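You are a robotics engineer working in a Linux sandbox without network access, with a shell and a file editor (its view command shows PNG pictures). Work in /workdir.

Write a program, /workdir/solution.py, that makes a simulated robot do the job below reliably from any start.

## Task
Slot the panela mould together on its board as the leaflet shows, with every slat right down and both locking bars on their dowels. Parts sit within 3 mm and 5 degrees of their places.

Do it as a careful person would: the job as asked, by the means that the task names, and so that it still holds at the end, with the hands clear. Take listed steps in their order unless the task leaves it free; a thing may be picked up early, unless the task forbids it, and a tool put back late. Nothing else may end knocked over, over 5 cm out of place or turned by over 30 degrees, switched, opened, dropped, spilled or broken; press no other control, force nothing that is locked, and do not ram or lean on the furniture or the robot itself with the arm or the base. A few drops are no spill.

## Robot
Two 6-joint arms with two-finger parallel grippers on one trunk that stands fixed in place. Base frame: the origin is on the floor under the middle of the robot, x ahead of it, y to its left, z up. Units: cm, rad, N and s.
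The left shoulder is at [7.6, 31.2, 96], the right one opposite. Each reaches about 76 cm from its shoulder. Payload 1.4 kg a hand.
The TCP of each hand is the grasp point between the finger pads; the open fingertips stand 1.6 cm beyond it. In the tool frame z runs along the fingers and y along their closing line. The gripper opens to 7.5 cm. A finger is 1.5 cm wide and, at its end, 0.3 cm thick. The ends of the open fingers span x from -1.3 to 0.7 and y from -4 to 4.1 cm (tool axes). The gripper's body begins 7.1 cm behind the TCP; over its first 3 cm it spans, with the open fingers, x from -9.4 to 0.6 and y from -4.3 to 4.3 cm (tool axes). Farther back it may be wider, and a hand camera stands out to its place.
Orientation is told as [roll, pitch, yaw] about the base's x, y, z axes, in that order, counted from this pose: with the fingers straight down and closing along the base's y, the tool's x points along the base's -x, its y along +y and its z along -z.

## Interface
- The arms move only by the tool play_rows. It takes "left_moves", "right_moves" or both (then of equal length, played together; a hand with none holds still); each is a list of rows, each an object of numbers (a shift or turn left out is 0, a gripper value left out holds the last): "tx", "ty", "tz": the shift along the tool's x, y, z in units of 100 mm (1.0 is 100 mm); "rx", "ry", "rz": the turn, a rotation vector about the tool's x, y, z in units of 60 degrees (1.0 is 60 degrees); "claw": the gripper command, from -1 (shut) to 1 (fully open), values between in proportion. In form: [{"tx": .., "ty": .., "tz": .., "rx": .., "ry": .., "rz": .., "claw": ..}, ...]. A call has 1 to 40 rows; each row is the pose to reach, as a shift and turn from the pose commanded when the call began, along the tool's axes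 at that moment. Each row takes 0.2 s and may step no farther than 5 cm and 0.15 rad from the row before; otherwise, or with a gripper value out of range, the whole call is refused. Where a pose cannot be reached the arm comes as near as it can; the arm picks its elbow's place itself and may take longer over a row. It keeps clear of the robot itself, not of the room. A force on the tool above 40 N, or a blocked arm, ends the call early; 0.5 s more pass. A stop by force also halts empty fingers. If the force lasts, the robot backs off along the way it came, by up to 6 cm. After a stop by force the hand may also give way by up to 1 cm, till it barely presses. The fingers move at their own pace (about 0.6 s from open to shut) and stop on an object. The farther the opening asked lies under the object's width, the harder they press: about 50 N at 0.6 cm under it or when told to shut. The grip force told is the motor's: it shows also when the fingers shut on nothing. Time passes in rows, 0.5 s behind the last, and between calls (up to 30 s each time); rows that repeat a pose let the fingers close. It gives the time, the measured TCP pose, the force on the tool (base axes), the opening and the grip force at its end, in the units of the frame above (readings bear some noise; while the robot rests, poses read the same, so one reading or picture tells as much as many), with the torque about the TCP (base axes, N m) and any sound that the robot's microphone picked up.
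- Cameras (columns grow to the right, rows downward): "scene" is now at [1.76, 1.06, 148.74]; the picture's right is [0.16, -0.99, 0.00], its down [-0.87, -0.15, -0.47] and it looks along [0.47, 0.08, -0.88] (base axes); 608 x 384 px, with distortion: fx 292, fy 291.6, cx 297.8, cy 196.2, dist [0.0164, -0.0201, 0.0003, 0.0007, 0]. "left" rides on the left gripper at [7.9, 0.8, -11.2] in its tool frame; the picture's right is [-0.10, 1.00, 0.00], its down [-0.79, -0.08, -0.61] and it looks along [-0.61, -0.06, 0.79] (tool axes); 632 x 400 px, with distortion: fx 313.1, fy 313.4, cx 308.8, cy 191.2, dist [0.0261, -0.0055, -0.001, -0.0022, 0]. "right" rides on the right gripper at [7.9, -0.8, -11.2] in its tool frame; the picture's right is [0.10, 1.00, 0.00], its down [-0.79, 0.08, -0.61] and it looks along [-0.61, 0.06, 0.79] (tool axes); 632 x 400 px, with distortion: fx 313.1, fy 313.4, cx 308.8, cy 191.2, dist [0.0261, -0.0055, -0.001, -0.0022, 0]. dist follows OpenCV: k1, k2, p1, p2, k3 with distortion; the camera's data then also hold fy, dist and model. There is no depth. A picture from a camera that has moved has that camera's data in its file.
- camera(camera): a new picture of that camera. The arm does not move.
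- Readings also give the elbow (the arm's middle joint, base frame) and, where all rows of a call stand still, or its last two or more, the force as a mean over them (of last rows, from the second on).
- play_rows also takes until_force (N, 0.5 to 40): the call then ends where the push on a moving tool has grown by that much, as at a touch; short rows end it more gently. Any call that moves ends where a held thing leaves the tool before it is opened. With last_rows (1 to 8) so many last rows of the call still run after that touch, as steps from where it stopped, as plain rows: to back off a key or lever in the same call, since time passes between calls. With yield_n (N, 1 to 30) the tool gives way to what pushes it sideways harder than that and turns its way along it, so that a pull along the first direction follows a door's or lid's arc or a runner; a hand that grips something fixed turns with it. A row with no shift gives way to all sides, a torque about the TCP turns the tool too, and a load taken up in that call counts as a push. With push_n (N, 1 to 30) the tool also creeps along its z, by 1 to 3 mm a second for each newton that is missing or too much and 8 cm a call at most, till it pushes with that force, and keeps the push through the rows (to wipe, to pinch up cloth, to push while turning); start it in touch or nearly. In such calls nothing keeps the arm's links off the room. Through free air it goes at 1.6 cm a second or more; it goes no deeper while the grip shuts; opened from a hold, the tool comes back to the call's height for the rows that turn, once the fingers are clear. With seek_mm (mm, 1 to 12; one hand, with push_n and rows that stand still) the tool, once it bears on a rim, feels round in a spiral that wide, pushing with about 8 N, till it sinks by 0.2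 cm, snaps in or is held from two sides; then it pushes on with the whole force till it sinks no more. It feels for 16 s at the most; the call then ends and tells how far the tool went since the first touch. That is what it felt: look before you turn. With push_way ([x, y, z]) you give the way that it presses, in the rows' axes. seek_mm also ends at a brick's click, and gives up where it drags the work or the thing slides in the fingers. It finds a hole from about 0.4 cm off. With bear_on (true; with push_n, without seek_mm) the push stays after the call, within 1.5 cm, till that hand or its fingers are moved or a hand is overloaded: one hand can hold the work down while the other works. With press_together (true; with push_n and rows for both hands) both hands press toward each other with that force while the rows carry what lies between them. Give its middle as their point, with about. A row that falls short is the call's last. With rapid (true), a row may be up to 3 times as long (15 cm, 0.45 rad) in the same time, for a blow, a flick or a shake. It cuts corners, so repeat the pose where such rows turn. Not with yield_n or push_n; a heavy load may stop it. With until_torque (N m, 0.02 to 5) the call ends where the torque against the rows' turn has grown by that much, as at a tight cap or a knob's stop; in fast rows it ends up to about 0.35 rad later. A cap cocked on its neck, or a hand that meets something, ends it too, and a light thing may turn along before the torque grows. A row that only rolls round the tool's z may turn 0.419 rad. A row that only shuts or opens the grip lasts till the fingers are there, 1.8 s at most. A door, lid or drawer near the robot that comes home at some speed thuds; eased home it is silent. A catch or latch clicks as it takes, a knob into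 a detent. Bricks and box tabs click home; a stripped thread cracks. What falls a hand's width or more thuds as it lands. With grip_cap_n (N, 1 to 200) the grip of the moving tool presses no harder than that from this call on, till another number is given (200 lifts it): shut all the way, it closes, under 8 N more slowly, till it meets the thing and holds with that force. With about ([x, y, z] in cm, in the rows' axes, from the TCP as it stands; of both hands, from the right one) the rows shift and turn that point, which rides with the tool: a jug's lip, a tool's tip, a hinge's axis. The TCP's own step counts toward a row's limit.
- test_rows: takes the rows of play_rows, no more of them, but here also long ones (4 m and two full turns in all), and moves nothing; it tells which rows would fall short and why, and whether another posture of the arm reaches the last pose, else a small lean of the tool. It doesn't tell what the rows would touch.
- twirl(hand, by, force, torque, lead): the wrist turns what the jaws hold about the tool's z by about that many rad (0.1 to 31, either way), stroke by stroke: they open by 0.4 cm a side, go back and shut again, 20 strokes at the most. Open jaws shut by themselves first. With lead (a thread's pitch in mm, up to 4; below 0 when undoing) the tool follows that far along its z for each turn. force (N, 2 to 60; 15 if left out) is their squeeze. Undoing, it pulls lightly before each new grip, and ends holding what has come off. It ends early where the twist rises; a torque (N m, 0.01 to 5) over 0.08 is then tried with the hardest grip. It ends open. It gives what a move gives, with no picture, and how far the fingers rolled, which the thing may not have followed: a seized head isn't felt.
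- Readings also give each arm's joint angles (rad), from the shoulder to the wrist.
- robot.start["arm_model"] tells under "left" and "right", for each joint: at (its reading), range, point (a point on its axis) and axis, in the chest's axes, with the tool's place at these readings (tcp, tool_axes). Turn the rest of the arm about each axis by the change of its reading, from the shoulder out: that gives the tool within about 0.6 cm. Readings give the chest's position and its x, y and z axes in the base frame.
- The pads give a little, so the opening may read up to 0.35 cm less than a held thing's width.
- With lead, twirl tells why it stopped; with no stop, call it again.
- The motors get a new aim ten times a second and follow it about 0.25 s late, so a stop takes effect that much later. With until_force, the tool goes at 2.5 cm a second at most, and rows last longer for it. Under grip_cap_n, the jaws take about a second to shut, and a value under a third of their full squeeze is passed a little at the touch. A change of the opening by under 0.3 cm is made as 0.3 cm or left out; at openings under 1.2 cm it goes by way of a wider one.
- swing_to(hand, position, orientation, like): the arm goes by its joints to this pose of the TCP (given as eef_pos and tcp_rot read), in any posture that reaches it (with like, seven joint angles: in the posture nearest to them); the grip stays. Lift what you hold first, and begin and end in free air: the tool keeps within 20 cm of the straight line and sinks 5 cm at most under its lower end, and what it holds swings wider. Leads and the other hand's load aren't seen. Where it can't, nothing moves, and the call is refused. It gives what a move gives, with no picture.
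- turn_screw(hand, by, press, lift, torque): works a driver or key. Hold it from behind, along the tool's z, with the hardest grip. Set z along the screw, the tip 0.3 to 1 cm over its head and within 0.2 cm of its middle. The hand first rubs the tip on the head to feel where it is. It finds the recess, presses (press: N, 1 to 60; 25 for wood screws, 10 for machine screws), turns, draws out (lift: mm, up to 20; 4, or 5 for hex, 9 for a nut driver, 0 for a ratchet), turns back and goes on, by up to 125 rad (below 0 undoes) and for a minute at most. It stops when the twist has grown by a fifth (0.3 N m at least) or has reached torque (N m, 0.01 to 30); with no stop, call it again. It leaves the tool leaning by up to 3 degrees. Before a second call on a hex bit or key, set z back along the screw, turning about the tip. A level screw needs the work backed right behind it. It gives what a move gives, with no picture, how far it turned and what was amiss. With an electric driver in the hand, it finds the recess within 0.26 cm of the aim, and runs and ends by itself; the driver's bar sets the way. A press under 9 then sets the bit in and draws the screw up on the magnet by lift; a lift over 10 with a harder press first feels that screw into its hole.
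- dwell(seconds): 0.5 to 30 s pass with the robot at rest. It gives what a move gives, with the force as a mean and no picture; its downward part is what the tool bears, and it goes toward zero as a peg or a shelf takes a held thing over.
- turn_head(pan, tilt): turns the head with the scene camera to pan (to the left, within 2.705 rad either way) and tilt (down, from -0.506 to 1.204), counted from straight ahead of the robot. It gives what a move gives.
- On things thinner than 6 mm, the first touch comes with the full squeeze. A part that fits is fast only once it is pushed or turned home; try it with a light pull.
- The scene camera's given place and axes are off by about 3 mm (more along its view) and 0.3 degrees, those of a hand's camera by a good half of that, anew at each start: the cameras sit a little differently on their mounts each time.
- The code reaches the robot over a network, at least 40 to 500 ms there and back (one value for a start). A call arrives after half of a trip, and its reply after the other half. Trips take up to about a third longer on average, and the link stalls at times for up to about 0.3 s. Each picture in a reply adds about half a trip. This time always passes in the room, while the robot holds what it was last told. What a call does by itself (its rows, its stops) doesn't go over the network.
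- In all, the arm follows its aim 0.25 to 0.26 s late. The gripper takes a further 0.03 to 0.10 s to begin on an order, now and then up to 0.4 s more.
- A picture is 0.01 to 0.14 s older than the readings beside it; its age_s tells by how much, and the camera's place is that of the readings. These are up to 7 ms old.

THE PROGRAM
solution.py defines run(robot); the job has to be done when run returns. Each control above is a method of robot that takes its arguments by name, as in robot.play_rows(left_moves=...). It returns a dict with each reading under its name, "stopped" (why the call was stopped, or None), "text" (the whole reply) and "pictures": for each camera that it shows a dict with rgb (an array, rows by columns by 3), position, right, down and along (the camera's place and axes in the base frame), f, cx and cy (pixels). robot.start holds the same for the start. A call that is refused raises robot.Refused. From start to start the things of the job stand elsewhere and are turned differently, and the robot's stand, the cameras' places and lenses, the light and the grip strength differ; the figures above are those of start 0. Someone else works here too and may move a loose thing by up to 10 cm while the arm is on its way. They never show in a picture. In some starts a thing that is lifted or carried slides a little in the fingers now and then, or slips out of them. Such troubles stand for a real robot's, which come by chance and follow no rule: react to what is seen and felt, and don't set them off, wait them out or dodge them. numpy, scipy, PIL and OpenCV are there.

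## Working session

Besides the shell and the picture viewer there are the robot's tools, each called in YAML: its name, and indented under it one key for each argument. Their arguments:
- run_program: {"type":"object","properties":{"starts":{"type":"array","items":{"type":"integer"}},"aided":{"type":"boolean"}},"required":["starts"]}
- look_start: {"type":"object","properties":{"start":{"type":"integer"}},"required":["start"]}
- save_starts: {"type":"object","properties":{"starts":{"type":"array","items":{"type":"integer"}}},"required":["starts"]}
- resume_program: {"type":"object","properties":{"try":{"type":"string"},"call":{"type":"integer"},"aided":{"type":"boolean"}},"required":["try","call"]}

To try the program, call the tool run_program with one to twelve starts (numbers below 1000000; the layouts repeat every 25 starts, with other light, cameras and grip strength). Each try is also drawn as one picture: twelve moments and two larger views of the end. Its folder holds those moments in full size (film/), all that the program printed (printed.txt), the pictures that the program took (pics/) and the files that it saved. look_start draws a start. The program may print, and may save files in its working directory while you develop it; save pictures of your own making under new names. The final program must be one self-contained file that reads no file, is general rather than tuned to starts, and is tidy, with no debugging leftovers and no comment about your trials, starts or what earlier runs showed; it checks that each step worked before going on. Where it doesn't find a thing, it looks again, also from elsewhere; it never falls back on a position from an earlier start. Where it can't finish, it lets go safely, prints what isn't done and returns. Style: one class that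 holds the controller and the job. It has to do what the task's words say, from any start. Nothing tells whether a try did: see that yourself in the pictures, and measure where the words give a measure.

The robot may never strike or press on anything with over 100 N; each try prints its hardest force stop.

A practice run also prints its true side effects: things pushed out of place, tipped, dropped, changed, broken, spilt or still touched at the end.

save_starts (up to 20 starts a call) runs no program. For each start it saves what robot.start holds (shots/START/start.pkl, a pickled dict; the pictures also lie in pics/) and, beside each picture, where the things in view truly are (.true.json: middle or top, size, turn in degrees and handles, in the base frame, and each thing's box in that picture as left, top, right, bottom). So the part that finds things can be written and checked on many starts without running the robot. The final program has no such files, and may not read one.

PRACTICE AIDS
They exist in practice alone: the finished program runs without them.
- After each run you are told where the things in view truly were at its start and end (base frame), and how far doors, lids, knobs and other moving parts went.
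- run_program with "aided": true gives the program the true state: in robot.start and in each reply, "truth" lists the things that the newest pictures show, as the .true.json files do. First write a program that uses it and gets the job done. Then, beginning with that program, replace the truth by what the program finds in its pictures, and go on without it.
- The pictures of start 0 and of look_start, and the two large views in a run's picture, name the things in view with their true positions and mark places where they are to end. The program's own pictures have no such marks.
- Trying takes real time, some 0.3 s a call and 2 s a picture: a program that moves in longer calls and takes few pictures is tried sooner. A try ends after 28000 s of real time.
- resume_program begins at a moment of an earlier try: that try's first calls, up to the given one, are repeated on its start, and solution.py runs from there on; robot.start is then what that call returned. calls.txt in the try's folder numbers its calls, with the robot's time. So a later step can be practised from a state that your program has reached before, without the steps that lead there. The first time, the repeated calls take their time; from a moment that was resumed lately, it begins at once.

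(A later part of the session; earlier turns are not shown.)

View /workdir/pics/o.png

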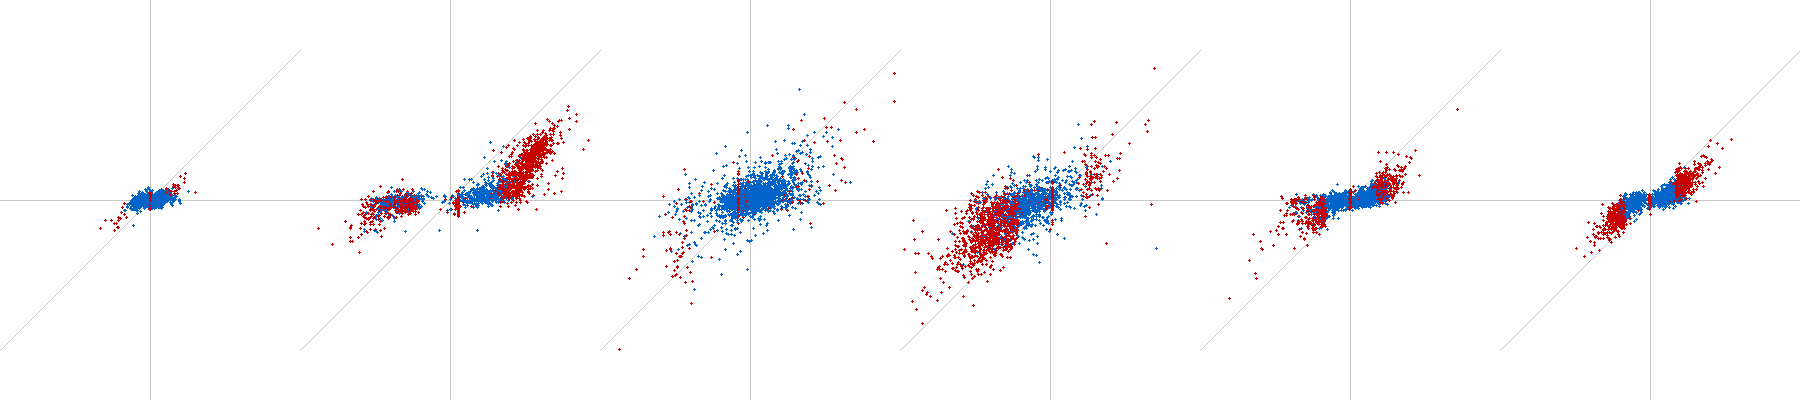

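```bash
cd /workdir/dev; ls -la; wc -l p1_tools.py p2_class.py; cat p1_tools.py
```

```text
total 384
drwxr-xr-x 2 agent agent  4096 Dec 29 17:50 .
drwxr-xr-x 7 agent agent  4096 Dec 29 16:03 ..
-rw-r--r-- 1 agent agent  1518 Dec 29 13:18 an2.py
-rw-r--r-- 1 agent agent   602 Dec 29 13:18 an3.py
-rw-r--r-- 1 agent agent  1278 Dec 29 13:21 an4.py
-rw-r--r-- 1 agent agent  5479 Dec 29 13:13 b1.pkl
-rw-r--r-- 1 agent agent 26731 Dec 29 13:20 b2.pkl
-rw-r--r-- 1 agent agent  1820 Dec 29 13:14 base.py
-rw-r--r-- 1 agent agent  2004 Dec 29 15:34 bench.py
-rw-r--r-- 1 agent agent   680 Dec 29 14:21 best.npy
-rw-r--r-- 1 agent agent  3462 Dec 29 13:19 bundle.py
-rw-r--r-- 1 agent agent  2457 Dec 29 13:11 cams1.pkl
-rw-r--r-- 1 agent agent   770 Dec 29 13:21 claw.py
-rw-r--r-- 1 agent agent  2069 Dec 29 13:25 col.py
-rw-r--r-- 1 agent agent   254 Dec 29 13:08 crop.py
-rw-r--r-- 1 agent agent  1553 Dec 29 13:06 e1.py
-rw-r--r-- 1 agent agent  2162 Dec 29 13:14 e2.py
-rw-r--r-- 1 agent agent  1601 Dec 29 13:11 fit1.py
-rw-r--r-- 1 agent agent  1453 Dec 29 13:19 fit2.py
-rw-r--r-- 1 agent agent  2028 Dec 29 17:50 fr.py
-rw-r--r-- 1 agent agent  1092 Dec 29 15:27 held.py
-rw-r--r-- 1 agent agent  5535 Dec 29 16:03 hooks.py
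-rw-r--r-- 1 agent agent  1622 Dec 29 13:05 kin.py
-rwxr-xr-x 1 agent agent   250 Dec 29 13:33 mk.sh
-rw-r--r-- 1 agent agent   609 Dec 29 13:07 mont.py
-rw-r--r-- 1 agent agent   457 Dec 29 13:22 mount.pkl
-rw-r--r-- 1 agent agent  1684 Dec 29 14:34 off_scene.py
-rw-r--r-- 1 agent agent   922 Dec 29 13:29 off_scene2.py
-rw-r--r-- 1 agent agent   946 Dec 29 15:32 ov.py
-rw-r--r-- 1 agent agent 22486 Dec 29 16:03 p1_tools.py
-rw-r--r-- 1 agent agent 53400 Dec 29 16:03 p2_class.py
-rw-r--r-- 1 agent agent   913 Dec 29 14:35 plans.py
-rw-r--r-- 1 agent agent  1741 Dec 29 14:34 rp.py
-rw-r--r-- 1 agent agent   964 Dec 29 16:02 stat.py
-rw-r--r-- 1 agent agent   954 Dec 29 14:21 t1.py
-rw-r--r-- 1 agent agent  2073 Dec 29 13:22 tri.py
-rw-r--r-- 1 agent agent 25398 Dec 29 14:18 v1_class.py
-rw-r--r-- 1 agent agent 16440 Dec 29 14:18 v1_tools.py
-rw-r--r-- 1 agent agent 49635 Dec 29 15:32 v2_class.py
-rw-r--r-- 1 agent agent 22085 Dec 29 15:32 v2_tools.py
-rw-r--r-- 1 agent agent  9926 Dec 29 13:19 vis0.py
  436 p1_tools.py
 1002 p2_class.py
 1438 total
"""Slots the panela mould together: three long slats, five cross slats, two locking bars.

The edges of the parts' shapes are fitted to every picture. One Kalman filter keeps the places of
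the parts, how each lies in the fingers, and the errors of the arms' readings. The arms steer a
held part onto its place by that estimate. Lengths are in cm, angles in rad.
"""
from contextlib import suppress
from functools import partial
from itertools import combinations, product
from types import SimpleNamespace as Record

import cv2
import numpy as np
from numpy.linalg import inv, norm
from scipy.ndimage import maximum_filter1d
from scipy.spatial import ConvexHull, KDTree
from scipy.spatial.transform import Rotation

# The mould. Each part's x runs along its length, its z up.
TABLE_HEIGHT = 74.5
PLATE_TOP, COMB_TOP, SLAT_TOP, DOWEL_TOP = 1.8, 3.6, 5.8, 7.9
GROOVE_PITCH, NOTCH_PITCH, RACK_PITCH = 6.2, 5.4, 4.5
NOTCH_WIDTH, CHAMFER = 1.14, 0.2
DOWEL_X, DOWEL_Y = 13.1, 3.1
QUARTER = np.pi / 2

# Each material's colour on a top face, and how a side may differ: in shade, in light, against glare.
TABLE, PLATE, COMB, DOWEL, PALE, RED, GREEN, HOLE, RACK = range(9)
COLOURS = np.log(12.0 + np.array([[146, 99, 64], [148, 101, 61], [77, 56, 49], [205, 175, 135], [205, 164, 116],
                                  [139, 71, 49], [74, 114, 86], [15, 37, 26], [88, 87, 74]]))
COLOURS = np.repeat(COLOURS[:, None], 3, axis=1)
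COLOURS[TABLE, 2] = np.log([245, 235, 230])
SIDE_SHADES = np.array([[0, 0], [-0.35, 0.3], [-0.45, 0.1], [-0.1, 0.1], [-0.45, 0.15],
                        [-0.35, 0.2], [-0.4, 0.15], [0, 0], [-0.3, 0.2]])[:, [0, 1, 0]]

# The relief of the table is kept on a grid with this corner, cell and size.
GRID_CORNER, GRID_CELL, GRID_SIZE = np.array([25.0, -55.0]), 0.1, (600, 1250)

# The arms: how far a joint trails its aim through friction, how unevenly, and how it sags.
JOINTS = [0, 1, 3, 4, 5, 6]
ELBOW = 2
PLAY = np.array([4.5, 13.0, 13.0, 8.0, 7.0, 7.5]) / 1000
JITTER = np.array([2.0, 4.0, 5.0, 5.0, 3.5, 3.5]) / 1000
SAG = np.array([0.0, 3.0, -4.0, 1.0, 0.0, 0.0]) / 1000
FULL_OPENING = 7.5
FINGERS_DOWN = np.diag([-1.0, 1.0, -1.0, 1.0])
PAD = np.array([0.25, 0.0, 1.5])
SLIDE = np.array([0.2, 0.04, 0.2, 0.01, 0.04, 0.01])  # how far a part may slide in the fingers, in tool axes
SHIFT = np.array([0.2, 0.2, 0.0, 0.0, 0.0, 0.01])  # how far a touch may shift a thing on the table
SEATED = (0.08, 0.06, 0.03, 0.02, 0.003, 0.008)  # the play of a part in its seat
DETOUR = 2.0  # the planner's cost of setting a part down on its way
ROW_KEYS = ("tx", "ty", "tz", "rx", "ry", "rz")
ROW_UNITS = np.array([10.0] * 3 + [np.pi / 3] * 3)


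# ---------------------------------------------------------------- poses and arm kinematics

def pose(x=0.0, y=0.0, z=0.0, rx=0.0, ry=0.0, rz=0.0):
    """The 4x4 pose of a shift and a rotation vector."""
    matrix = np.eye(4)
    matrix[:3, :3] = cv2.Rodrigues(np.array([rx, ry, rz], float))[0]
    matrix[:3, 3] = x, y, z
    return matrix


def twist(matrix):
    """The six numbers from which pose() makes this matrix."""
    return np.r_[matrix[:3, 3], Rotation.from_matrix(matrix[:3, :3]).as_rotvec()]


def from_axes(axes, origin):
    matrix = pose(*origin)
    left, _, right = np.linalg.svd(np.transpose(axes))
    matrix[:3, :3] = left @ right
    return matrix


def carry(matrix, points):
    """The points moved by a pose, or by each of a stack of poses."""
    return np.asarray(points, float) @ matrix[..., :3, :3].swapaxes(-1, -2) + matrix[..., None, :3, 3]


def poses(places, angles):
    """A stack of poses, from their origins and their roll, pitch and yaw."""
    stack = np.tile(np.eye(4), (len(places), 1, 1))
    stack[:, :3, :3], stack[:, :3, 3] = Rotation.from_euler("xyz", angles).as_matrix(), places
    return stack


def adjoint(matrix):
    """Takes small motions told in this frame to its parent frame."""
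    (x, y, z), turn = matrix[:3, 3], matrix[:3, :3]
    result = np.zeros((6, 6))
    result[:3, :3] = result[3:, 3:] = turn
    result[:3, 3:] = np.array([[0, -z, y], [z, 0, -x], [-y, x, 0]]) @ turn
    return result


def forward(arm, angles):
    """The tool's pose in the shoulder's frame, and the motion that each joint gives it."""
    matrix, screws = np.eye(4), np.zeros((6, 6))
    for j, change in enumerate(angles - arm.zero):
        screws[:, j] = adjoint(matrix) @ arm.screws[j]
        step = pose(0, 0, 0, *arm.screws[j, 3:] * change)
        step[:3, 3] = arm.pivots[j] - step[:3, :3] @ arm.pivots[j]
        matrix = matrix @ step
    return matrix @ arm.zero_tool, screws


def inverse(arm, goal, angles):
    """The joint angles that come nearest to a pose in the shoulder's frame, and the miss."""
    scale = np.array([1, 1, 1, 25, 25, 25])
    for _ in range(25):
        now, screws = forward(arm, angles)
        back = inv(now)
        error = scale * twist(back @ goal)
        slope = scale[:, None] * (adjoint(back) @ screws)
        free = np.ones(6, bool)
        for _ in range(2):
            step = np.linalg.solve((slope * free).T @ (slope * free) + 0.3 * np.eye(6), (slope * free).T @ error)
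            free &= ~((angles <= arm.low) & (step < 0) | (angles >= arm.high) & (step > 0))
        size = np.abs(step).max()
        angles = np.clip(angles + step * min(1.0, 0.4 / (size + 1e-9)), arm.low, arm.high)
        if size < 2e-4:
            break
    return angles, norm(error)


# ---------------------------------------------------------------- shapes, as lists of convex solids

def solid(corners, material):
    corners = np.array(corners, float)
    hull = ConvexHull(corners)
    planes, face = np.unique(hull.equations.round(6) + 0.0, axis=0, return_inverse=True)
    face = face.ravel()
    edges = [(*np.delete(hull.simplices[i], k), face[i], face[j])
             for i, around in enumerate(hull.neighbors) for k, j in enumerate(around) if face[i] < face[j]]
    edges = np.array(edges)
    return Record(corners=corners, planes=planes, material=material,
                  edges=np.hstack([corners[edges[:, 0]], corners[edges[:, 1]],
                                   planes[edges[:, 2], :3], planes[edges[:, 3], :3]]))


def block(xs, ys, zs, material):
    return solid(list(product(xs, ys, zs)), material)


def peg(x, y, rings, material):
    around = np.arange(12) * np.pi / 6
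    return solid([(x + r * np.cos(a), y + r * np.sin(a), z) for z, r in rings for a in around], material)


def teeth(half_length, notches, root, tip):
    """The outlines of the teeth that stand between chamfered notches."""
    shoulder = tip - CHAMFER * np.sign(tip - root)
    sides = [[(-half_length, root), (-half_length, tip)]]
    for middle, side in product(notches, (-1, 1)):
        wall = middle + side * NOTCH_WIDTH / 2
        sides.append([(wall, root), (wall, shoulder), (wall + side * CHAMFER, tip)])
    sides.append([(half_length, root), (half_length, tip)])
    return [first + second for first, second in zip(sides[::2], sides[1::2])]


def slat_shape(half_length, notches, way, material):
    faces, root = (-0.5, 0.5), -0.04 * way
    return [block((-half_length, half_length), faces, (-2 * way, root), material)] + [
        solid([(x, y, z) for x, z in outline for y in faces], material)
        for outline in teeth(half_length, notches, root, 2 * way)]


def bar_shape():
    holes = [peg(x, 0, [(0.6, 0.46), (0.705, 0.46)], HOLE) for x in (-DOWEL_Y, DOWEL_Y)]
    return [block((-7.8, 7.8), (-0.9, 0.9), (-0.7, 0.7), GREEN)] + holes


def board_shape():
    shape = [block((-15.25, 15.25), (-9, 9), (0, PLATE_TOP), PLATE)]
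    stop = [(14.05, PLATE_TOP), (14.05, COMB_TOP - 0.3), (14.35, COMB_TOP), (15.22, COMB_TOP), (15.22, PLATE_TOP)]
    for end in (-1, 1):
        for outline in teeth(8.19, np.arange(-1, 2) * GROOVE_PITCH, PLATE_TOP, COMB_TOP):
            shape.append(solid([(end * x, y, z) for y, z in outline for x in (12.21, 14.01)], COMB))
        shape.append(solid([(end * x, y, z) for x, z in stop for y in (-8.19, 8.19)], COMB))
        shape += [peg(end * DOWEL_X, y, [(COMB_TOP, 0.4), (DOWEL_TOP - 0.25, 0.4), (DOWEL_TOP, 0.27)], DOWEL)
                  for y in (-DOWEL_Y, DOWEL_Y)]
    return shape


def rack_shape(half_length, rib, slats, bars=()):
    shape = [block((-half_length, half_length), (-11.5, 11.5), (0, 0.78), RACK)]
    walls = [slats[0] - 2.5, *(y + side for y in slats for side in (-0.82, 0.82)), slats[-1] + 2.5]
    for end in (-1, 1):
        shape += [block((end * rib - 0.62, end * rib + 0.62), span, (0.78, 1.8), RACK)
                  for span in zip(walls[::2], walls[1::2])]
        shape += [block((end * 5.0, end * 6.2), (y - 1.5, y + 1.5), (0.78, 1.6), RACK) for y in bars]
    return shape


def hand_outline(opening, side):
    """Convex pieces of a gripper, in its tool frame; side is 1 for the left hand, -1 for the right."""
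    levels = [(1.55, -0.3, 0.22), (-1.35, -2.7, 0.75), (-4.8, -5.3, 2.3), (-6.5, -6.6, 2.5)]
    pieces = [list(product((-9.4, 0.5), (-4.3, 4.3), (-12, -7.5))),
              list(product((-3, 0.8), (side * (opening / 2 - 3.7), side * (opening / 2 + 2.4)), (-8, -6.3)))]
    for finger, pair in product((-1, 1), zip(levels, levels[1:])):
        pieces.append([(x, finger * (opening / 2 + y), z)
                       for z, back, thickness in pair for x in (back, 0.85) for y in (0, thickness)])
    return pieces


def hand_cloud(opening, side, mount):
    """Points over a gripper and its camera, in the tool frame."""
    pieces = hand_outline(opening, side) + [carry(mount, list(product((-2, 2), (-2, 2), (-3.3, 0.2))))]
    return np.vstack([np.linspace(first, second, 7) for piece in pieces for first, second in combinations(piece, 2)])


def outline(shape):
    """Points along a shape's outer edges: place, direction and the normals of both faces there."""
    rows = []
    for piece in shape:
        for start, end, first, second in piece.edges.reshape(-1, 4, 3) if piece.material != HOLE else ():
            count = round(norm(end - start) / 1.4 + 0.1)
            for point in np.linspace(start, end, 2 * count + 1)[1::2]:
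                if not any((other.planes @ [*point, 1]).max() < 1e-3 for other in shape if other is not piece):
                    rows.append([point, (end - start) / norm(end - start), first, second])
    return np.array(rows)


def grip(roll, spot, depth, width, gap, lengthwise, flip, lean):
    """A way to hold a part: from the side that a roll brings up, with the fingertips at a spot on that side.

    The fingers close across the part, or lengthwise on one of its teeth. The hand comes in along the z of point.
    """
    point = pose(rx=roll) @ pose(rz=flip) @ pose(*spot) @ pose(z=-depth) @ pose(rz=QUARTER * lengthwise)
    leaning = point @ pose(ry=-lean)
    return Record(point=leaning if roll else point, tool=leaning @ FINGERS_DOWN @ pose(*-PAD), depth=depth,
                  width=width, gap=gap, cost=3 * abs(lean - 0.35) + 8 * max(0.0, lean - 0.7) + 0.1 * abs(spot[0]))


def upright_grips(spots, top, depth, width, lengthwise=False):
    """The grips by which a part can be set in its seat."""
    return [grip(0, (x, 0, top), depth, width, 0.7 if lengthwise else 1.4, lengthwise, flip, lean)
            for x, flip, lean in product(spots, (0, np.pi), np.radians(np.arange(10, 51, 5)))]


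def rescue_grips(spots, half_width, half_height, tooth=0.0, notched_side=0):
    """The grips by which a part that has fallen over can be taken up."""
    found = []
    for x, flip, lean in product(spots, (0, np.pi), np.radians((0, 15, 30))):
        for roll in (-QUARTER, QUARTER):
            found.append(grip(roll, (x, 0, half_width), 0.2 + half_width, 2 * half_height, 1.2, False, flip, lean))
            if tooth:
                y = 1.4 * notched_side * np.sin(roll) * np.cos(flip)
                found.append(grip(roll, (x, y, half_width), 0.7, tooth, 0.7, True, flip, lean))
        found += [grip(roll, (x, 0, half_height), 1.0, 2 * half_width, 1.0, False, flip, lean) for roll in (np.pi, 2 * np.pi)]
    return found


def height_at(relief, points):
    cells = np.clip(np.rint((points[..., :2] - GRID_CORNER) / GRID_CELL).astype(int), 0, np.array(GRID_SIZE) - 1)
    return relief[cells[..., 0], cells[..., 1]]


# ---------------------------------------------------------------- pictures

def prepare(picture):
    """A picture freed of its distortion, with its lens data and a mask of what can't be used."""
    lens = np.array([[picture["f"], 0, picture["cx"]], [0, picture.get("fy", picture["f"]), picture["cy"]], [0, 0, 1]])
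    bend = np.array(picture.get("dist", np.zeros(5)), float)
    rgb = np.ascontiguousarray(picture["rgb"])
    inside = cv2.undistort(np.full(rgb.shape[:2], 255, np.uint8), lens, bend) == 255
    inside[[0, -1]] = inside[:, [0, -1]] = False
    return Record(colour=cv2.GaussianBlur(cv2.undistort(rgb, lens, bend).astype(np.float32), (0, 0), 0.7) + 12,
                  focal=np.diag(lens)[:2], centre=lens[:2, 2],
                  hidden=cv2.dilate((~inside).astype(np.uint8), np.ones((7, 7))))


def camera_pose(picture):
    return from_axes([picture[axis] for axis in ("right", "down", "along")], picture["position"])


def project(view, points):
    return points[..., :2] / np.maximum(points[..., 2:], 0.5) * view.focal + view.centre


def hide(view, points, margin):
    """Masks the outline of these points, which are given in the camera's frame."""
    outline = cv2.convexHull(np.rint(project(view, points)).astype(np.int32))
    cv2.fillConvexPoly(view.hidden, outline, 1)
    cv2.polylines(view.hidden, [outline], True, 1, 2 * margin)


def cast(view, bodies, pixels):
    """The depth, material and face normal that each pixel shows of the bodies (shape, pose)."""
    rays = np.c_[(pixels - view.centre) / view.focal, np.ones(len(pixels))]
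    depth, material, normal = np.full(len(rays), np.inf), np.full(len(rays), TABLE), np.zeros((len(rays), 3))
    for shape, place in bodies:
        for piece in shape:
            corners = carry(place, piece.corners)
            if corners[:, 2].max() < 0.5:
                continue
            near = np.arange(len(rays))
            if corners[:, 2].min() > 0.5:
                spots = project(view, corners)
                near = near[((pixels > spots.min(0) - 1) & (pixels < spots.max(0) + 1)).all(1)]
            normals = piece.planes[:, :3] @ place[:3, :3].T
            slope = rays[near] @ normals.T + 1e-12
            reach = (normals @ place[:3, 3] - piece.planes[:, 3]) / slope
            entry = np.where(slope < 0, reach, -np.inf)
            first, last = entry.max(1), np.where(slope > 0, reach, np.inf).min(1)
            hit = (first > 0) & (first < last) & (first < depth[near])
            depth[near[hit]], material[near[hit]] = first[hit], piece.material
            normal[near[hit]] = normals[entry[hit].argmax(1)]
    return depth, material, normal


def visible_edges(view, bodies, up, screens=()):
    """Points along the bodies' edges that should show, each with the change of colour expected across it."""
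    columns = []
    for owner, (shape, place) in enumerate(bodies):
        start, end, first, second = np.split(np.vstack([piece.edges for piece in shape]), 4, axis=1)
        start, end = carry(place, start), carry(place, end)
        facing = [((normal @ place[:3, :3].T) * start).sum(1) < 0 for normal in (first, second)]
        wanted = (facing[0] != facing[1]) | (facing[0] & ((first * second).sum(1) < 0.8))
        wanted &= np.maximum(start[:, 2], end[:, 2]) > 2
        counts = wanted * np.minimum(norm(project(view, end) - project(view, start), axis=1) / 4 + 0.5, 150).astype(int)
        line = np.repeat(np.arange(len(counts)), counts)
        share = (np.arange(len(line)) - (np.cumsum(counts) - counts)[line] + 0.5) / counts[line]
        run = (end - start)[line]
        columns.append(np.c_[start[line] + share[:, None] * run, run, counts[line], np.full(len(line), owner)])
    table = np.vstack(columns)
    spots = np.clip(np.rint(project(view, table[:, :3])), 0, np.array(view.hidden.shape[::-1]) - 1).astype(int)
    table = table[(table[:, 2] > 2) & (view.hidden[spots[:, 1], spots[:, 0]] == 0)]
    points = table[:, :3]
    pixels = project(view, points)
    along = project(view, points + 1e-4 * table[:, 3:6]) - pixels
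    across = along[:, ::-1] * [-1, 1] / (norm(along, axis=1, keepdims=True) + 1e-12)
    offsets = (0, 0.05, -0.05, 1.5, -1.5)
    depth, material, normal = (found.reshape(len(offsets), len(points), *found.shape[1:]) for found in
                               cast(view, [*bodies, *screens], np.vstack([pixels + k * across for k in offsets])))
    steep = 1 - np.clip(normal @ up, 0, 1)
    shade = COLOURS[material] + (steep[..., None] * SIDE_SHADES[material])[..., None]
    change = shade[1] - shade[2]
    alone = np.abs(shade[1:3] - shade[3:]).max((0, 2, 3)) < 0.02
    keep = (depth[0] > points[:, 2] - 0.03) & (np.abs(change[:, :2]).max((1, 2)) > 0.15)
    sure = (change[:, 0] * change[:, 1]).sum(1) > 0
    change = change - 0.5 * change.mean(2, keepdims=True)
    weight = np.where(sure, 1, 0.4) * np.where(alone, 1, 0.25) / (1 + table[:, 6] / 15)
    return Record(points=points[keep], pixels=pixels[keep], across=across[keep], owner=table[keep, 7].astype(int),
                  change=change[keep] / (norm(change[keep], axis=2, keepdims=True) + 1e-9), sure=sure[keep],
                  weight=weight[keep])


def sample(image, pixels):
    pixels = pixels.astype(np.float32)
    return cv2.remap(image, pixels[..., 0], pixels[..., 1], cv2.INTER_CUBIC, borderMode=cv2.BORDER_REPLICATE)


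def contrast(view, edges, reach, step):
    """The strength of the edge at each offset across each edge point, and less trust where its colours surprise."""
    offsets = np.arange(-reach - 1, reach + 1 + step / 2, step)
    colours = sample(view.colour, edges.pixels[:, None] + edges.across[:, None] * offsets[:, None])
    colours = np.log(np.maximum(colours, 5)) if reach > 3 else colours / colours.mean(1, keepdims=True)
    gap = round(1 / step)
    change = (colours[:, 2 * gap:] - colours[:, :-2 * gap]) / 2
    expected, any_kind = np.einsum("noc,nlc->lno", change, edges.change).max(0), 0.5 * norm(change, axis=2) - 0.005
    return offsets[gap:-gap], np.maximum(expected, any_kind), np.where(expected > 0.5 * any_kind, 1.0, 0.8)


def nearest_edges(view, edges, reach):
    """The offset of the best edge near each edge point, how clearly it shows (0 to 1), and the trust in it."""
    offsets, strength, trust = contrast(view, edges, reach, 0.5)
    inner = strength[:, 1:-1]
    peaks = np.where((inner >= strength[:, :-2]) & (inner > strength[:, 2:]), np.tanh(inner / 0.08), 0)
    peaks = peaks * trust[:, 1:-1] * np.exp(-0.5 * (offsets[1:-1] / (0.6 * reach)) ** 2)
    rows, best = np.arange(len(peaks)), peaks.argmax(1) + 1
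    before, top, after = (strength[rows, best + k] for k in (-1, 0, 1))
    fraction = np.clip(0.5 * (before - after) / np.minimum(before - 2 * top + after, -1e-9), -0.5, 0.5)
    return offsets[best] + 0.5 * fraction, (peaks.max(1) > 0) * np.clip((top - 0.01) / 0.04, 0, 1), trust[rows, best]


def search(view, edges, slope, start, random):
    """The likeliest correction, of many that are each drawn onto the nearest edges of the picture.

    A correction shifts the edge points across their edges by slope @ correction.
    """
    sizes, ways = np.linalg.eigh(slope.T @ slope / len(slope))
    ways = ways[:, sizes > 0.1].T
    if sizes[-1] < 0.6:
        return np.zeros(slope.shape[1])
    reach = int(np.clip(4 * sizes[-1] ** 0.5, 12, 60))
    _, strength, trust = contrast(view, edges, reach, 1.0)
    peaks = strength >= maximum_filter1d(strength, 3, axis=1)
    peaks = peaks * trust * np.tanh(np.maximum(strength - 0.008, 0) / 0.05) * edges.weight[:, None]
    shifts, origin = slope @ ways.T, ways @ start
    products = (shifts[:, :, None] * shifts[:, None]).reshape(len(shifts), -1)
    offsets, rows = np.arange(-reach, reach + 1), np.arange(len(shifts))
    gaps = offsets[:, None] - np.arange(-2 * reach, 2 * reach + 1) / 2

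    def rate(trials, blur):
        bell = np.exp(-0.5 * (gaps / blur) ** 2)
        places = rows, np.clip(np.rint(2 * (trials @ shifts.T + reach)).astype(int), 0, 4 * reach)
        support, pull = (peaks @ bell)[places], (peaks @ (bell * gaps))[places]
        return support.sum(1) - 0.3 * ((trials + origin) ** 2).sum(1), support, pull

    trials = random.normal(size=(2000, len(ways))) * random.uniform(0.3, 1.4, (2000, 1))
    for blur, count in ((9, 300), (6, 300), (3.5, 200), (2.5, 150), (1.7, 80), (1.1, 30)):
        if blur > max(3.5, 0.8 * sizes[-1] ** 0.5):
            continue
        trials = np.vstack([trials[np.argsort(-rate(trials, blur)[0])[:count]], np.zeros(len(ways))])
        for _ in range(3):
            _, support, pull = rate(trials, blur)
            stiffness = (support @ products).reshape(len(trials), len(ways), -1) + 0.6 * blur ** 2 * np.eye(len(ways))
            force = pull @ shifts - 0.6 * blur ** 2 * (trials + origin)
            trials = trials + 1.4 * np.linalg.solve(stiffness, force[..., None])[..., 0]
    return trials[rate(trials, 1.0)[0].argmax()] @ ways


def edge_field(view, blur):
    """The edges of a picture, smeared: complex numbers whose angle is twice that of the edge's normal."""
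    image = np.log(view.colour)
    field = ((cv2.Sobel(image, -1, 1, 0) + 1j * cv2.Sobel(image, -1, 0, 1)) ** 2).mean(2) / 64
    field *= np.tanh(np.maximum(np.abs(field) ** 0.5 - 0.012, 0) / 0.04) / (np.abs(field) + 1e-9) * (view.hidden == 0)
    real, imaginary = (cv2.GaussianBlur(part.copy(), (0, 0), blur) for part in (field.real, field.imag))
    return (real + 1j * imaginary) * max(1.0, 0.7 * blur)


def suit(view, field, points, stack):
    """How well an outline suits a picture's edge field at each of a stack of poses in the camera's frame."""
    places = carry(stack, points[:, 0])
    eye = inv(stack)[:, :3, 3]
    facing = np.any([eye @ points[:, k].T > (points[:, 0] * points[:, k]).sum(1) for k in (2, 3)], axis=0)
    pixels = project(view, places)
    along = (project(view, carry(stack, points[:, 0] + 0.01 * points[:, 1])) - pixels) @ [1, 1j]
    spots = np.clip(np.rint(pixels).astype(int), 0, np.array(field.shape[::-1]) - 1)
    spots = spots[..., 1], spots[..., 0]
    agreement = -(field[spots] * np.conj(along) ** 2).real / (np.abs(along) ** 2 + 1e-12)
    return (facing * (agreement - 0.15 * (view.hidden[spots] == 0))).sum(1)
```

```bash
cd /workdir/dev; sed -n 1,420p p2_class.py
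```

```text
class MouldBuilder:
    """Keeps the estimate of the scene, moves the arms by it and does the job.

    A step that fails raises RuntimeError; the job then goes on from the state that the step left.
    """

    def __init__(self, robot):
        self.robot = robot
        self.random = np.random.default_rng(0)
        self.state, self.cov = np.zeros(0), np.zeros((0, 0))
        self.arms = [self.make_arm("left", 1), self.make_arm("right", -1)]
        self.read(robot.start)
        for arm in self.arms:
            arm.mount = inv(self.tool_reading(robot.start, arm)) @ camera_pose(robot.start["pictures"][arm.name])
            arm.aim, arm.looked = arm.angles + SAG, arm.angles
        self.head = self.add_frame(None, np.eye(4), (0.25, 0.25, 0.4, 0.004, 0.004, 0.004))
        self.table = self.add_frame(None, pose(z=TABLE_HEIGHT), (0, 0, 0.5, 0, 0, 0))
        self.things = []
        slots = np.arange(-2, 3) * RACK_PITCH
        self.long_rack = self.add_thing("long rack", rack_shape(14.5, 8.1, slots[:3], slots[3:]), self.table, pose())
        self.cross_rack = self.add_thing("cross rack", rack_shape(10, 3.1, slots), self.table, pose())
        self.board = self.add_thing("board", board_shape(), self.table, pose(rz=-QUARTER))
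        self.layers = [self.long_slats(slots[2::-1]), self.cross_slats(slots[::-1]), self.locking_bars(slots[3:])]
        self.parts = [part for layer in self.layers for part in layer.parts]

    # ------------------------------------------------------------ the parts and their seats

    def long_slats(self, slots):
        tooth = NOTCH_PITCH - NOTCH_WIDTH
        layer = Record(name="long slat", shape=slat_shape(14, np.arange(-2, 3) * NOTCH_PITCH, 1, PALE), span=13,
                       grips=upright_grips((-2.7, 2.7), 2, 1.4, tooth, True),
                       rescues=rescue_grips((-8.1, -2.7, 2.7, 8.1), 0.5, 2, tooth, 1),
                       seats=[self.make_seat(self.board, pose(0, k * GROOVE_PITCH, PLATE_TOP + 2), 1.8)
                              for k in (1, 0, -1)],
                       rests=[self.make_seat(self.long_rack, pose(0, y, 2.8), 1.0) for y in slots])
        return self.add_parts(layer)

    def cross_slats(self, slots):
        layer = Record(name="cross slat", shape=slat_shape(8.2, np.arange(-1, 2) * GROOVE_PITCH, -1, RED), span=6.2,
                       grips=upright_grips((-3.1, -2.3), 2, 1.4, 1.0),
                       rescues=rescue_grips((-3.1, 3.1), 0.5, 2, GROOVE_PITCH - NOTCH_WIDTH, -1),
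                       seats=[self.make_seat(self.board, pose(k * NOTCH_PITCH, 0, PLATE_TOP + 2, rz=QUARTER), 2.0, 4.0)
                              for k in range(-2, 3)],
                       rests=[self.make_seat(self.cross_rack, pose(0, y, 2.8), 1.0) for y in slots])
        return self.add_parts(layer)

    def locking_bars(self, slots):
        level = SLAT_TOP + 0.7
        layer = Record(name="locking bar", shape=bar_shape(), span=DOWEL_Y,
                       grips=upright_grips((0.0, -2.0), 0.7, 1.0, 1.8), rescues=rescue_grips((-5.0, 0.0, 5.0), 0.9, 0.7),
                       seats=[self.make_seat(self.board, pose(x, 0, level, rz=QUARTER), DOWEL_TOP - SLAT_TOP)
                              for x in (DOWEL_X, -DOWEL_X)],
                       rests=[self.make_seat(self.long_rack, pose(0, y, 2.3), 0.0) for y in slots] + [
                           self.make_seat(self.board, pose(NOTCH_PITCH / 2, 0, level, rz=QUARTER), 0.0)])
        return self.add_parts(layer)

    @staticmethod
    def make_seat(fixture, place, entry, first_entry=0.0):
        """A place for a part on the board or a rack, whose guides take the part this far above it."""
        return Record(fixture=fixture, place=place, entry=entry, first_entry=first_entry, part=None, waiting=False)

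    def add_parts(self, layer):
        layer.parts = []
        for rest in layer.rests[:len(layer.seats)]:
            part = rest.part = self.add_thing(layer.name, layer.shape, rest.fixture, rest.place)
            part.layer, part.seat, part.mishaps, part.suspect = layer, rest, 0, False
            layer.parts.append(part)
        return layer

    @staticmethod
    def assign(part, seat):
        if part.seat:
            part.seat.part = None
        part.seat = seat
        if seat:
            seat.part = part

    # ------------------------------------------------------------ the estimate

    def add_state(self, spread):
        slot = slice(len(self.state), len(self.state) + 6)
        self.state, self.cov = np.pad(self.state, (0, 6)), np.pad(self.cov, (0, 6))
        self.cov[slot, slot] = np.diag(np.square(spread))
        return slot

    def add_frame(self, parent, base, spread, arm=None):
        """A frame at a base pose on its parent (behind an arm's joints, if given), with an unknown error."""
        return Record(slot=self.add_state(spread), parent=parent, base=base, arm=arm)

    def add_thing(self, name, shape, parent, base):
        thing = self.add_frame(parent, base, (0.05, 0.05, 0.01, 0.003, 0.001, 0.003))
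        thing.name, thing.shape, thing.known = name, shape, False
        thing.found = thing.shown = thing.absences = 0
        thing.corners = np.vstack([piece.corners for piece in shape])
        self.things.append(thing)
        return thing

    def make_arm(self, name, side):
        model = self.robot.start["arm_model"][name]
        points, axes = np.array(model["point"])[JOINTS], np.array(model["axis"])[JOINTS]
        axes /= norm(axes, axis=1, keepdims=True)
        low, high = np.array(model["range"])[JOINTS].T + [[0.04], [-0.04]]
        low[ELBOW] = 0.45
        pivots = points - points[0]
        arm = Record(name=name, side=side, zero=np.array(model["at"])[JOINTS], low=low, high=high, pivots=pivots,
                     screws=np.c_[np.cross(pivots, axes), axes], held=None, grip=None, claw=1.0,
                     synced=False, watching=False,
                     zero_tool=from_axes(model["tool_axes"], model["tcp"] - points[0]),
                     slot=self.add_state((0.008, 0.015, 0.02, 0.03, 0.035, 0.04)))
        chest = from_axes(self.robot.start["chest axes"], self.robot.start["chest position"])
        arm.shoulder = self.add_frame(None, chest @ pose(*points[0]), (0.4, 0.4, 0.5, 0.005, 0.012, 0.005))
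        arm.wrist = self.add_frame(arm.shoulder, pose(), (0.2, 0.2, 0.2, 0.006, 0.006, 0.006), arm)
        arm.tool = self.add_frame(arm.wrist, pose(), (0.02, 0.15, 0.02, 0.003, 0.003, 0.003))
        return arm

    def local(self, frame):
        return frame.base @ pose(*self.state[frame.slot])

    def locate(self, frame):
        """A frame's pose in the room, and how that pose moves with the state."""
        if frame is None:
            return np.eye(4), np.zeros((6, len(self.state)))
        place, slope = self.locate(frame.parent)
        if frame.arm:
            reach, screws = forward(frame.arm, frame.arm.angles + self.state[frame.arm.slot])
            slope[:, frame.arm.slot] += adjoint(place) @ screws
            place = place @ reach
        place = place @ self.local(frame)
        slope[:, frame.slot] += adjoint(place)
        return place, slope

    def where(self, frame):
        return self.locate(frame)[0]

    def doubt(self, frame, spread, about=np.eye(4)):
        """Allows that a frame has moved by this much, along and about the axes of a pose on it."""
        root = adjoint(about) * np.array(spread)
        self.cov[frame.slot, frame.slot] += root @ root.T

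    def attach(self, thing, parent, local, spread, about=np.eye(4)):
        """Lets a thing ride on a frame from now on."""
        thing.parent, thing.base, thing.known, thing.absences = parent, local, True, 0
        self.state[thing.slot] = self.cov[thing.slot] = self.cov[:, thing.slot] = 0
        self.doubt(thing, spread, about)

    def save(self):
        return self.state.copy(), self.cov.copy(), [(t.parent, t.base, t.known, t.found, t.shown) for t in self.things]

    def restore(self, saved):
        self.state, self.cov = saved[0].copy(), saved[1].copy()
        for thing, values in zip(self.things, saved[2]):
            thing.parent, thing.base, thing.known, thing.found, thing.shown = values

    def family(self, thing):
        return [other for other in self.things if other.known and (other is thing or other.parent is thing)]

    def standing(self, *apart):
        """The known things that no hand holds, apart from these."""
        apart += tuple(arm.held for arm in self.arms)
        return [thing for thing in self.things if thing.known and not any(thing is other for other in apart)]

    def match(self, thing, apart=None):
        """The share of the edges of a thing, and of what stands on it, that the last fit found in place."""
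        family = [member for member in self.family(thing) if member is not apart]
        return sum(member.found for member in family) / (sum(member.shown for member in family) + 2)

    # ------------------------------------------------------------ seeing

    def picture(self, arm=None):
        """A new picture from a hand's camera, or from the head's, with the hands masked."""
        name = arm.name if arm else "scene"
        picture = self.robot.camera(camera=name)["pictures"][name]
        view = prepare(picture)
        if arm:
            view.frame, view.mount = arm.wrist, arm.mount
            moved = min(1.0, norm(arm.angles - arm.looked) / 0.5) ** 0.5
            self.doubt(arm.wrist, (0.2 + moved) * np.array([0.1] * 3 + [0.0035] * 3))
            arm.looked = arm.angles
        else:
            view.frame, view.mount = self.head, np.eye(4)
            self.head.base = camera_pose(picture)
        back = inv(self.where(view.frame) @ view.mount)
        for other in self.arms:
            for piece in hand_outline(other.opening, other.side):
                corners = carry(back @ self.where(other.tool), piece)
                if corners[:, 2].min() > 1 or other is arm:
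                    hide(view, corners, 5)
        return view

    def edges(self, view, things):
        """The edge points of these things, with how each shifts across its edge with the state."""
        camera, camera_slope = self.locate(view.frame)
        back = inv(camera @ view.mount)
        located = [self.locate(thing) for thing in things]
        screens = [(other.shape, back @ self.where(other)) for other in self.things
                   if other.known and not any(other is thing for thing in things)]
        bodies = [(thing.shape, back @ place) for thing, (place, _) in zip(things, located)]
        edges = visible_edges(view, bodies, back[:3, 2], screens)
        gain = edges.across * view.focal / edges.points[:, 2:]
        gain = np.c_[gain, -(gain * edges.points[:, :2]).sum(1) / edges.points[:, 2]]
        gain = np.c_[gain, np.cross(edges.points, gain)] @ adjoint(back)
        edges.slope = np.zeros((len(gain), len(self.state)))
        for owner, (_, slope) in enumerate(located):
            edges.slope[edges.owner == owner] = gain[edges.owner == owner] @ (slope - camera_slope)
        return edges

    def fit(self, view, things):
        """Corrects the estimate by these things' edges in a picture, and counts those that are shown and found."""
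        root = np.linalg.cholesky(self.cov + 1e-10 * np.eye(len(self.state)))
        prior, change = self.state, np.zeros(len(self.state))
        for reach in (0, 0, 4, 3, 2.5):
            edges = self.edges(view, things)
            if len(edges.owner) < 15:
                self.state = prior
                return
            slope = edges.slope @ root
            if reach:
                offsets, clear, trust = nearest_edges(view, edges, reach)
                step = np.zeros(len(change))
                for _ in range(5):
                    misses = offsets - slope @ step
                    weights = 1.5 * edges.weight * clear * trust / (1 + (misses / (reach / 4)) ** 2)
                    information = np.eye(len(step)) + slope.T @ (slope * weights[:, None])
                    step = np.linalg.solve(information, slope.T @ (weights * offsets) - change)
            else:
                step = search(view, edges, slope, change, self.random)
            change = change + step
            self.state = prior + root @ change
        self.cov = root @ np.linalg.solve(information, root.T)
        found = edges.weight * np.minimum(1, 2 * clear) * trust * (np.abs(misses) < 1.1)
        for owner, thing in enumerate(things):
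            thing.found += found[edges.owner == owner].sum()
            thing.shown += edges.weight[edges.owner == owner].sum()

    def fit_best(self, views, things, guesses=((0, lambda: None),)):
        """Fits things from several guesses (a handicap and a call that sets the guess up); the best fit stays."""
        for thing in things:
            thing.found = thing.shown = 0.0
        before, results = self.save(), []
        for handicap, guess in guesses:
            self.restore(before)
            guess()
            for view in views:
                self.fit(view, things)
            results.append((sum(thing.found - 0.45 * thing.shown for thing in things) - handicap, self.save()))
            if handicap == 0 and self.match(things[0]) > 0.82:
                break
        self.restore(max(results, key=lambda result: result[0])[1])

    def sight(self, arm, target, apart=None):
        """A picture from a hand's camera, fitted to what stands on the table; None if the target isn't in place."""
        view, things = self.picture(arm), [target] + self.standing(target, apart)
        for fixture in (self.board, self.long_rack, self.cross_rack):
            self.doubt(fixture, 0.1 * SHIFT)
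        before = self.save()

        def loosen():
            self.doubt(arm.wrist, (0.3, 0.3, 0.3, 0.015, 0.015, 0.015))
            self.doubt(target, 1.5 * SHIFT)

        self.fit_best([view], things, [(0, lambda: None), (4, loosen)])
        if self.match(target, apart) < 0.55:
            self.note("mismatch", target, self.match(target, apart), arm.name)
            self.restore(before)
            return None
        for thing in things:
            if thing.shown > 20:
                thing.absences = thing.absences + 1 if thing.found < 0.4 * thing.shown else 0
        return view

    def look(self, arm, target, apart=None):
        """Corrects the estimate by a hand's camera, and by the other's if that watches; gives their pictures."""
        views = [self.sight(arm, target, apart)]
        if not views[0]:
            raise RuntimeError(f"a {target.name} is not where it was")
        if self.other(arm).watching and (side_view := self.sight(self.other(arm), target, apart)):
            views.insert(0, side_view)
        if arm.held:
            self.doubt(arm.held, 0.1 * SLIDE, arm.grip.tool)
            self.fit_best(views, [arm.held], [(0, lambda: None)] + [
                (2 * size, partial(self.doubt, arm.held, size * SLIDE, arm.grip.tool)) for size in (1, 3)])
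        return views

    def scan(self, view, fixture):
        """The poses on the table at which the board or a rack, with what stands on it, best suits a picture."""
        back, image = inv(self.where(view.frame) @ view.mount), np.log(cv2.GaussianBlur(view.colour, (0, 0), 0.7))
        shifts = np.array(list(product(np.arange(-17, 17.1, 0.6), np.arange(-17, 17.1, 0.6), [0.0])))
        heading, found = twist(fixture.base)[5], []
        for y, turn in product((-26, 7, 40), np.radians(np.arange(-32, 33, 4))):
            place = pose(55, y, rz=heading + turn)
            shown = back @ self.where(self.table) @ place @ inv(self.where(fixture))
            edges = visible_edges(view, [(t.shape, shown @ self.where(t)) for t in self.family(fixture)], back[:3, 2])
            use = np.flatnonzero(edges.sure)
            if len(use) < 20:
                continue
            use = use[np.linspace(0, len(use) - 1, 150).astype(int)]
            pixels = project(view, edges.points[use, None] + shifts @ back[:3, :3].T)
            across = 1.2 * edges.across[use, None]
            change = sample(image, pixels + across) - sample(image, pixels - across)
            scores = np.tanh(np.einsum("nsc,nc->ns", change, edges.change[use, :2].mean(1)) / 0.15).mean(0)
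            found.append((scores.max(), pose(*shifts[scores.argmax()]) @ place))
        return [place for _, place in sorted(found, key=lambda item: -item[0])]

    def find(self, view, fixture):
        """Makes sure of the board's or a rack's place in a picture of the head's; tells whether it shows."""
        before = self.save()
        if fixture.known:
            self.doubt(fixture, SHIFT)
            self.fit_best([view], self.family(fixture))
            if self.match(fixture) > 0.75:
                return True
            self.restore(before)
        places = [self.local(fixture)] * fixture.known
        if not fixture.known:
            for thing in self.things:
                thing.known |= thing is fixture or thing.parent is fixture
        self.fit_best([view], self.family(fixture), [
            (0, partial(self.attach, fixture, self.table, place, (0.6, 0.6, 0.01, 0.001, 0.001, 0.04)))
            for place in places + self.scan(view, fixture)[:4]])
        self.note("find", fixture, self.match(fixture))
        if self.match(fixture) < 0.55:
            self.restore(before)
            return False
        self.doubt(fixture, 0.5 * SHIFT)
        return True

    def survey(self, needed):
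        """Finds the board and the racks with the head's camera; looks again from elsewhere for the needed ones."""
        for attempt, (pan, tilt) in enumerate(((0.15, 1.0), (0.45, 0.9), (-0.2, 0.9))):
            for arm in self.arms:
                self.park(arm, 4 * attempt)
            self.read(self.robot.turn_head(pan=pan, tilt=tilt))
            view = self.picture()
            missing = [fixture for fixture in (self.long_rack, self.cross_rack, self.board)
                       if not self.find(view, fixture) and any(fixture is other for other in needed)]
            if not missing:
                return
        raise RuntimeError(f"the {missing[0].name} is not to be seen")

    def hover(self, arm, spot, heading=0.0):
        """Takes a hand's camera to where it has a spot on the table in clear view."""
        self.park(self.other(arm))
        self.rise(arm)
        arm.claw = 1.0
        way = spot - self.where(arm.shoulder)[:3, 3]
        options = [pose(*spot, rz=np.arctan2(way[1], way[0]) / 2 + heading) @ pose(ry=-lean) @ pose(-1, 0, 15) @ FINGERS_DOWN
                   for lean in (0.2, 0.35, 0.5, 0.65, 0.8)]
        self.travel(arm, min(options, key=lambda tool: round(self.solve(arm, tool, arm.zero)[1], 1)))

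    def watch(self, arm, spot):
        """Sets a hand's camera to see a spot from that arm's side, clear of the other hand, if it reaches there."""
        for turn, lean in product((1.45, 1.2), (0.55, 0.7, 0.4)):
            tool = pose(*spot, rz=-arm.side * turn) @ pose(ry=-lean) @ pose(-8.5, 0, 23) @ FINGERS_DOWN
            if abs(tool[1, 3]) < 50 and self.solve(arm, tool, arm.zero)[1] < 0.3:
                self.rise(arm)
                arm.claw = 1.0
                self.travel(arm, tool)
                arm.watching = True
                return

    def candidates(self, part, views, spread):
        """The poses on the table, in any attitude around its last place, at which a part best suits some pictures."""
        last, points = self.where(part), outline(part.shape)
        relief, count, normal = self.relief(part), 60000, self.random.normal
        scatter = self.random.choice((0.15, 0.4, 1.0), (count, 1))
        places = last[:3, 3] + spread * (0.4 + scatter) * normal(size=(count, 3))
        angles = scatter * normal(size=(count, 3)) * (0.7, 0.15, 1.0) + (0, 0, np.arctan2(last[1, 0], last[0, 0]))
        angles[:, 0] += QUARTER * self.random.choice((0, 1, -1, 2), count, p=(0.25, 0.35, 0.35, 0.05))
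        for first in range(0, count, 3000):
            spots = carry(poses(places[first:first + 3000], angles[first:first + 3000]), points[::2, 0])
            places[first:first + 3000, 2] += (height_at(relief, spots) - spots[..., 2]).max(1)
        trials, backs = np.c_[places, angles], [inv(view.mount) for view in views]
        for blur, keep in ((0.5, 400), (0.4, 300), (0.3, 200), (0.2, 120), (0.12, 60)):
            fields = [edge_field(view, max(0.7, blur * view.focal[0] / norm(view.mount[:3, 3] - last[:3, 3])))
                      for view in views]

            def rate(batch):
                stacks = [poses(chunk[:, :3], chunk[:, 3:]) for chunk in np.array_split(batch, len(batch) // 3000 + 1)]
                return np.concatenate([sum(suit(view, field, points, back @ stack)
                                           for view, field, back in zip(views, fields, backs)) for stack in stacks])

            scores = rate(trials)
            trials, scores = trials[np.argsort(-scores)[:keep]], np.sort(scores)[::-1][:keep]
            for _ in range(40):
                steps = normal(size=trials.shape) * (self.random.random(trials.shape) < 0.5)
                children = trials + blur * steps * (1, 1, 1, 0.6, 0.1, 0.1) * self.random.choice((0.4, 1, 2), (keep, 1))
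                rated = rate(children)
                trials, scores = np.where((rated > scores)[:, None], children, trials), np.maximum(rated, scores)
        distinct = []
        for trial in trials[np.argsort(-scores)]:
            if all(np.abs((trial - other) * (1, 1, 1, 2, 10, 10)).max() > 0.8 for other in distinct):
                distinct.append(trial)
        return inv(self.where(self.table)) @ poses(*np.split(np.array(distinct[:8]), 2, axis=1))

    def hunt(self, part, views, spread):
        """Looks for a part in the free seats, else all around its last place; gives how well it was found."""
        seats = [seat for seat in part.layer.seats + part.layer.rests if seat.part is None]
        before = self.save()
        self.fit_best(views, [part], [(0, partial(self.attach, part, seat.fixture, seat.place, SEATED)) for seat in seats])
        if self.match(part) < 0.72:
            self.restore(before)
            self.fit_best(views, [part], [
                (1, partial(self.attach, part, self.table, place, (0.25, 0.25, 0.25, 0.08, 0.02, 0.02)))
                for place in self.candidates(part, views, spread)])
            if part.name == "locking bar" and self.where(part)[2, 2] < 0:
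                self.attach(part, self.table, self.local(part) @ pose(rx=np.pi), np.zeros(6))
            self.doubt(part, (0.1, 0.1, 0.1, 0.03, 0.005, 0.005))
        self.note("hunt", part, self.match(part), part.shown)
        return self.match(part)

    def backdrop(self, view):
        """Fixes a picture's camera in the room and masks the edges of the known parts in it."""
        self.fit_best([view], self.standing())
        view.frame, view.mount = None, self.where(view.frame) @ view.mount
        if parts := [part for part in self.parts if part.known and part.found > 0.5 * part.shown]:
            edges = self.edges(view, parts)
            along = 2 * edges.across[:, ::-1] * [-1, 1]
            strokes = np.rint(np.stack([edges.pixels - along, edges.pixels + along], axis=1)).astype(np.int32)
            cv2.polylines(view.hidden, list(strokes), False, 1, 2)
        return view
```

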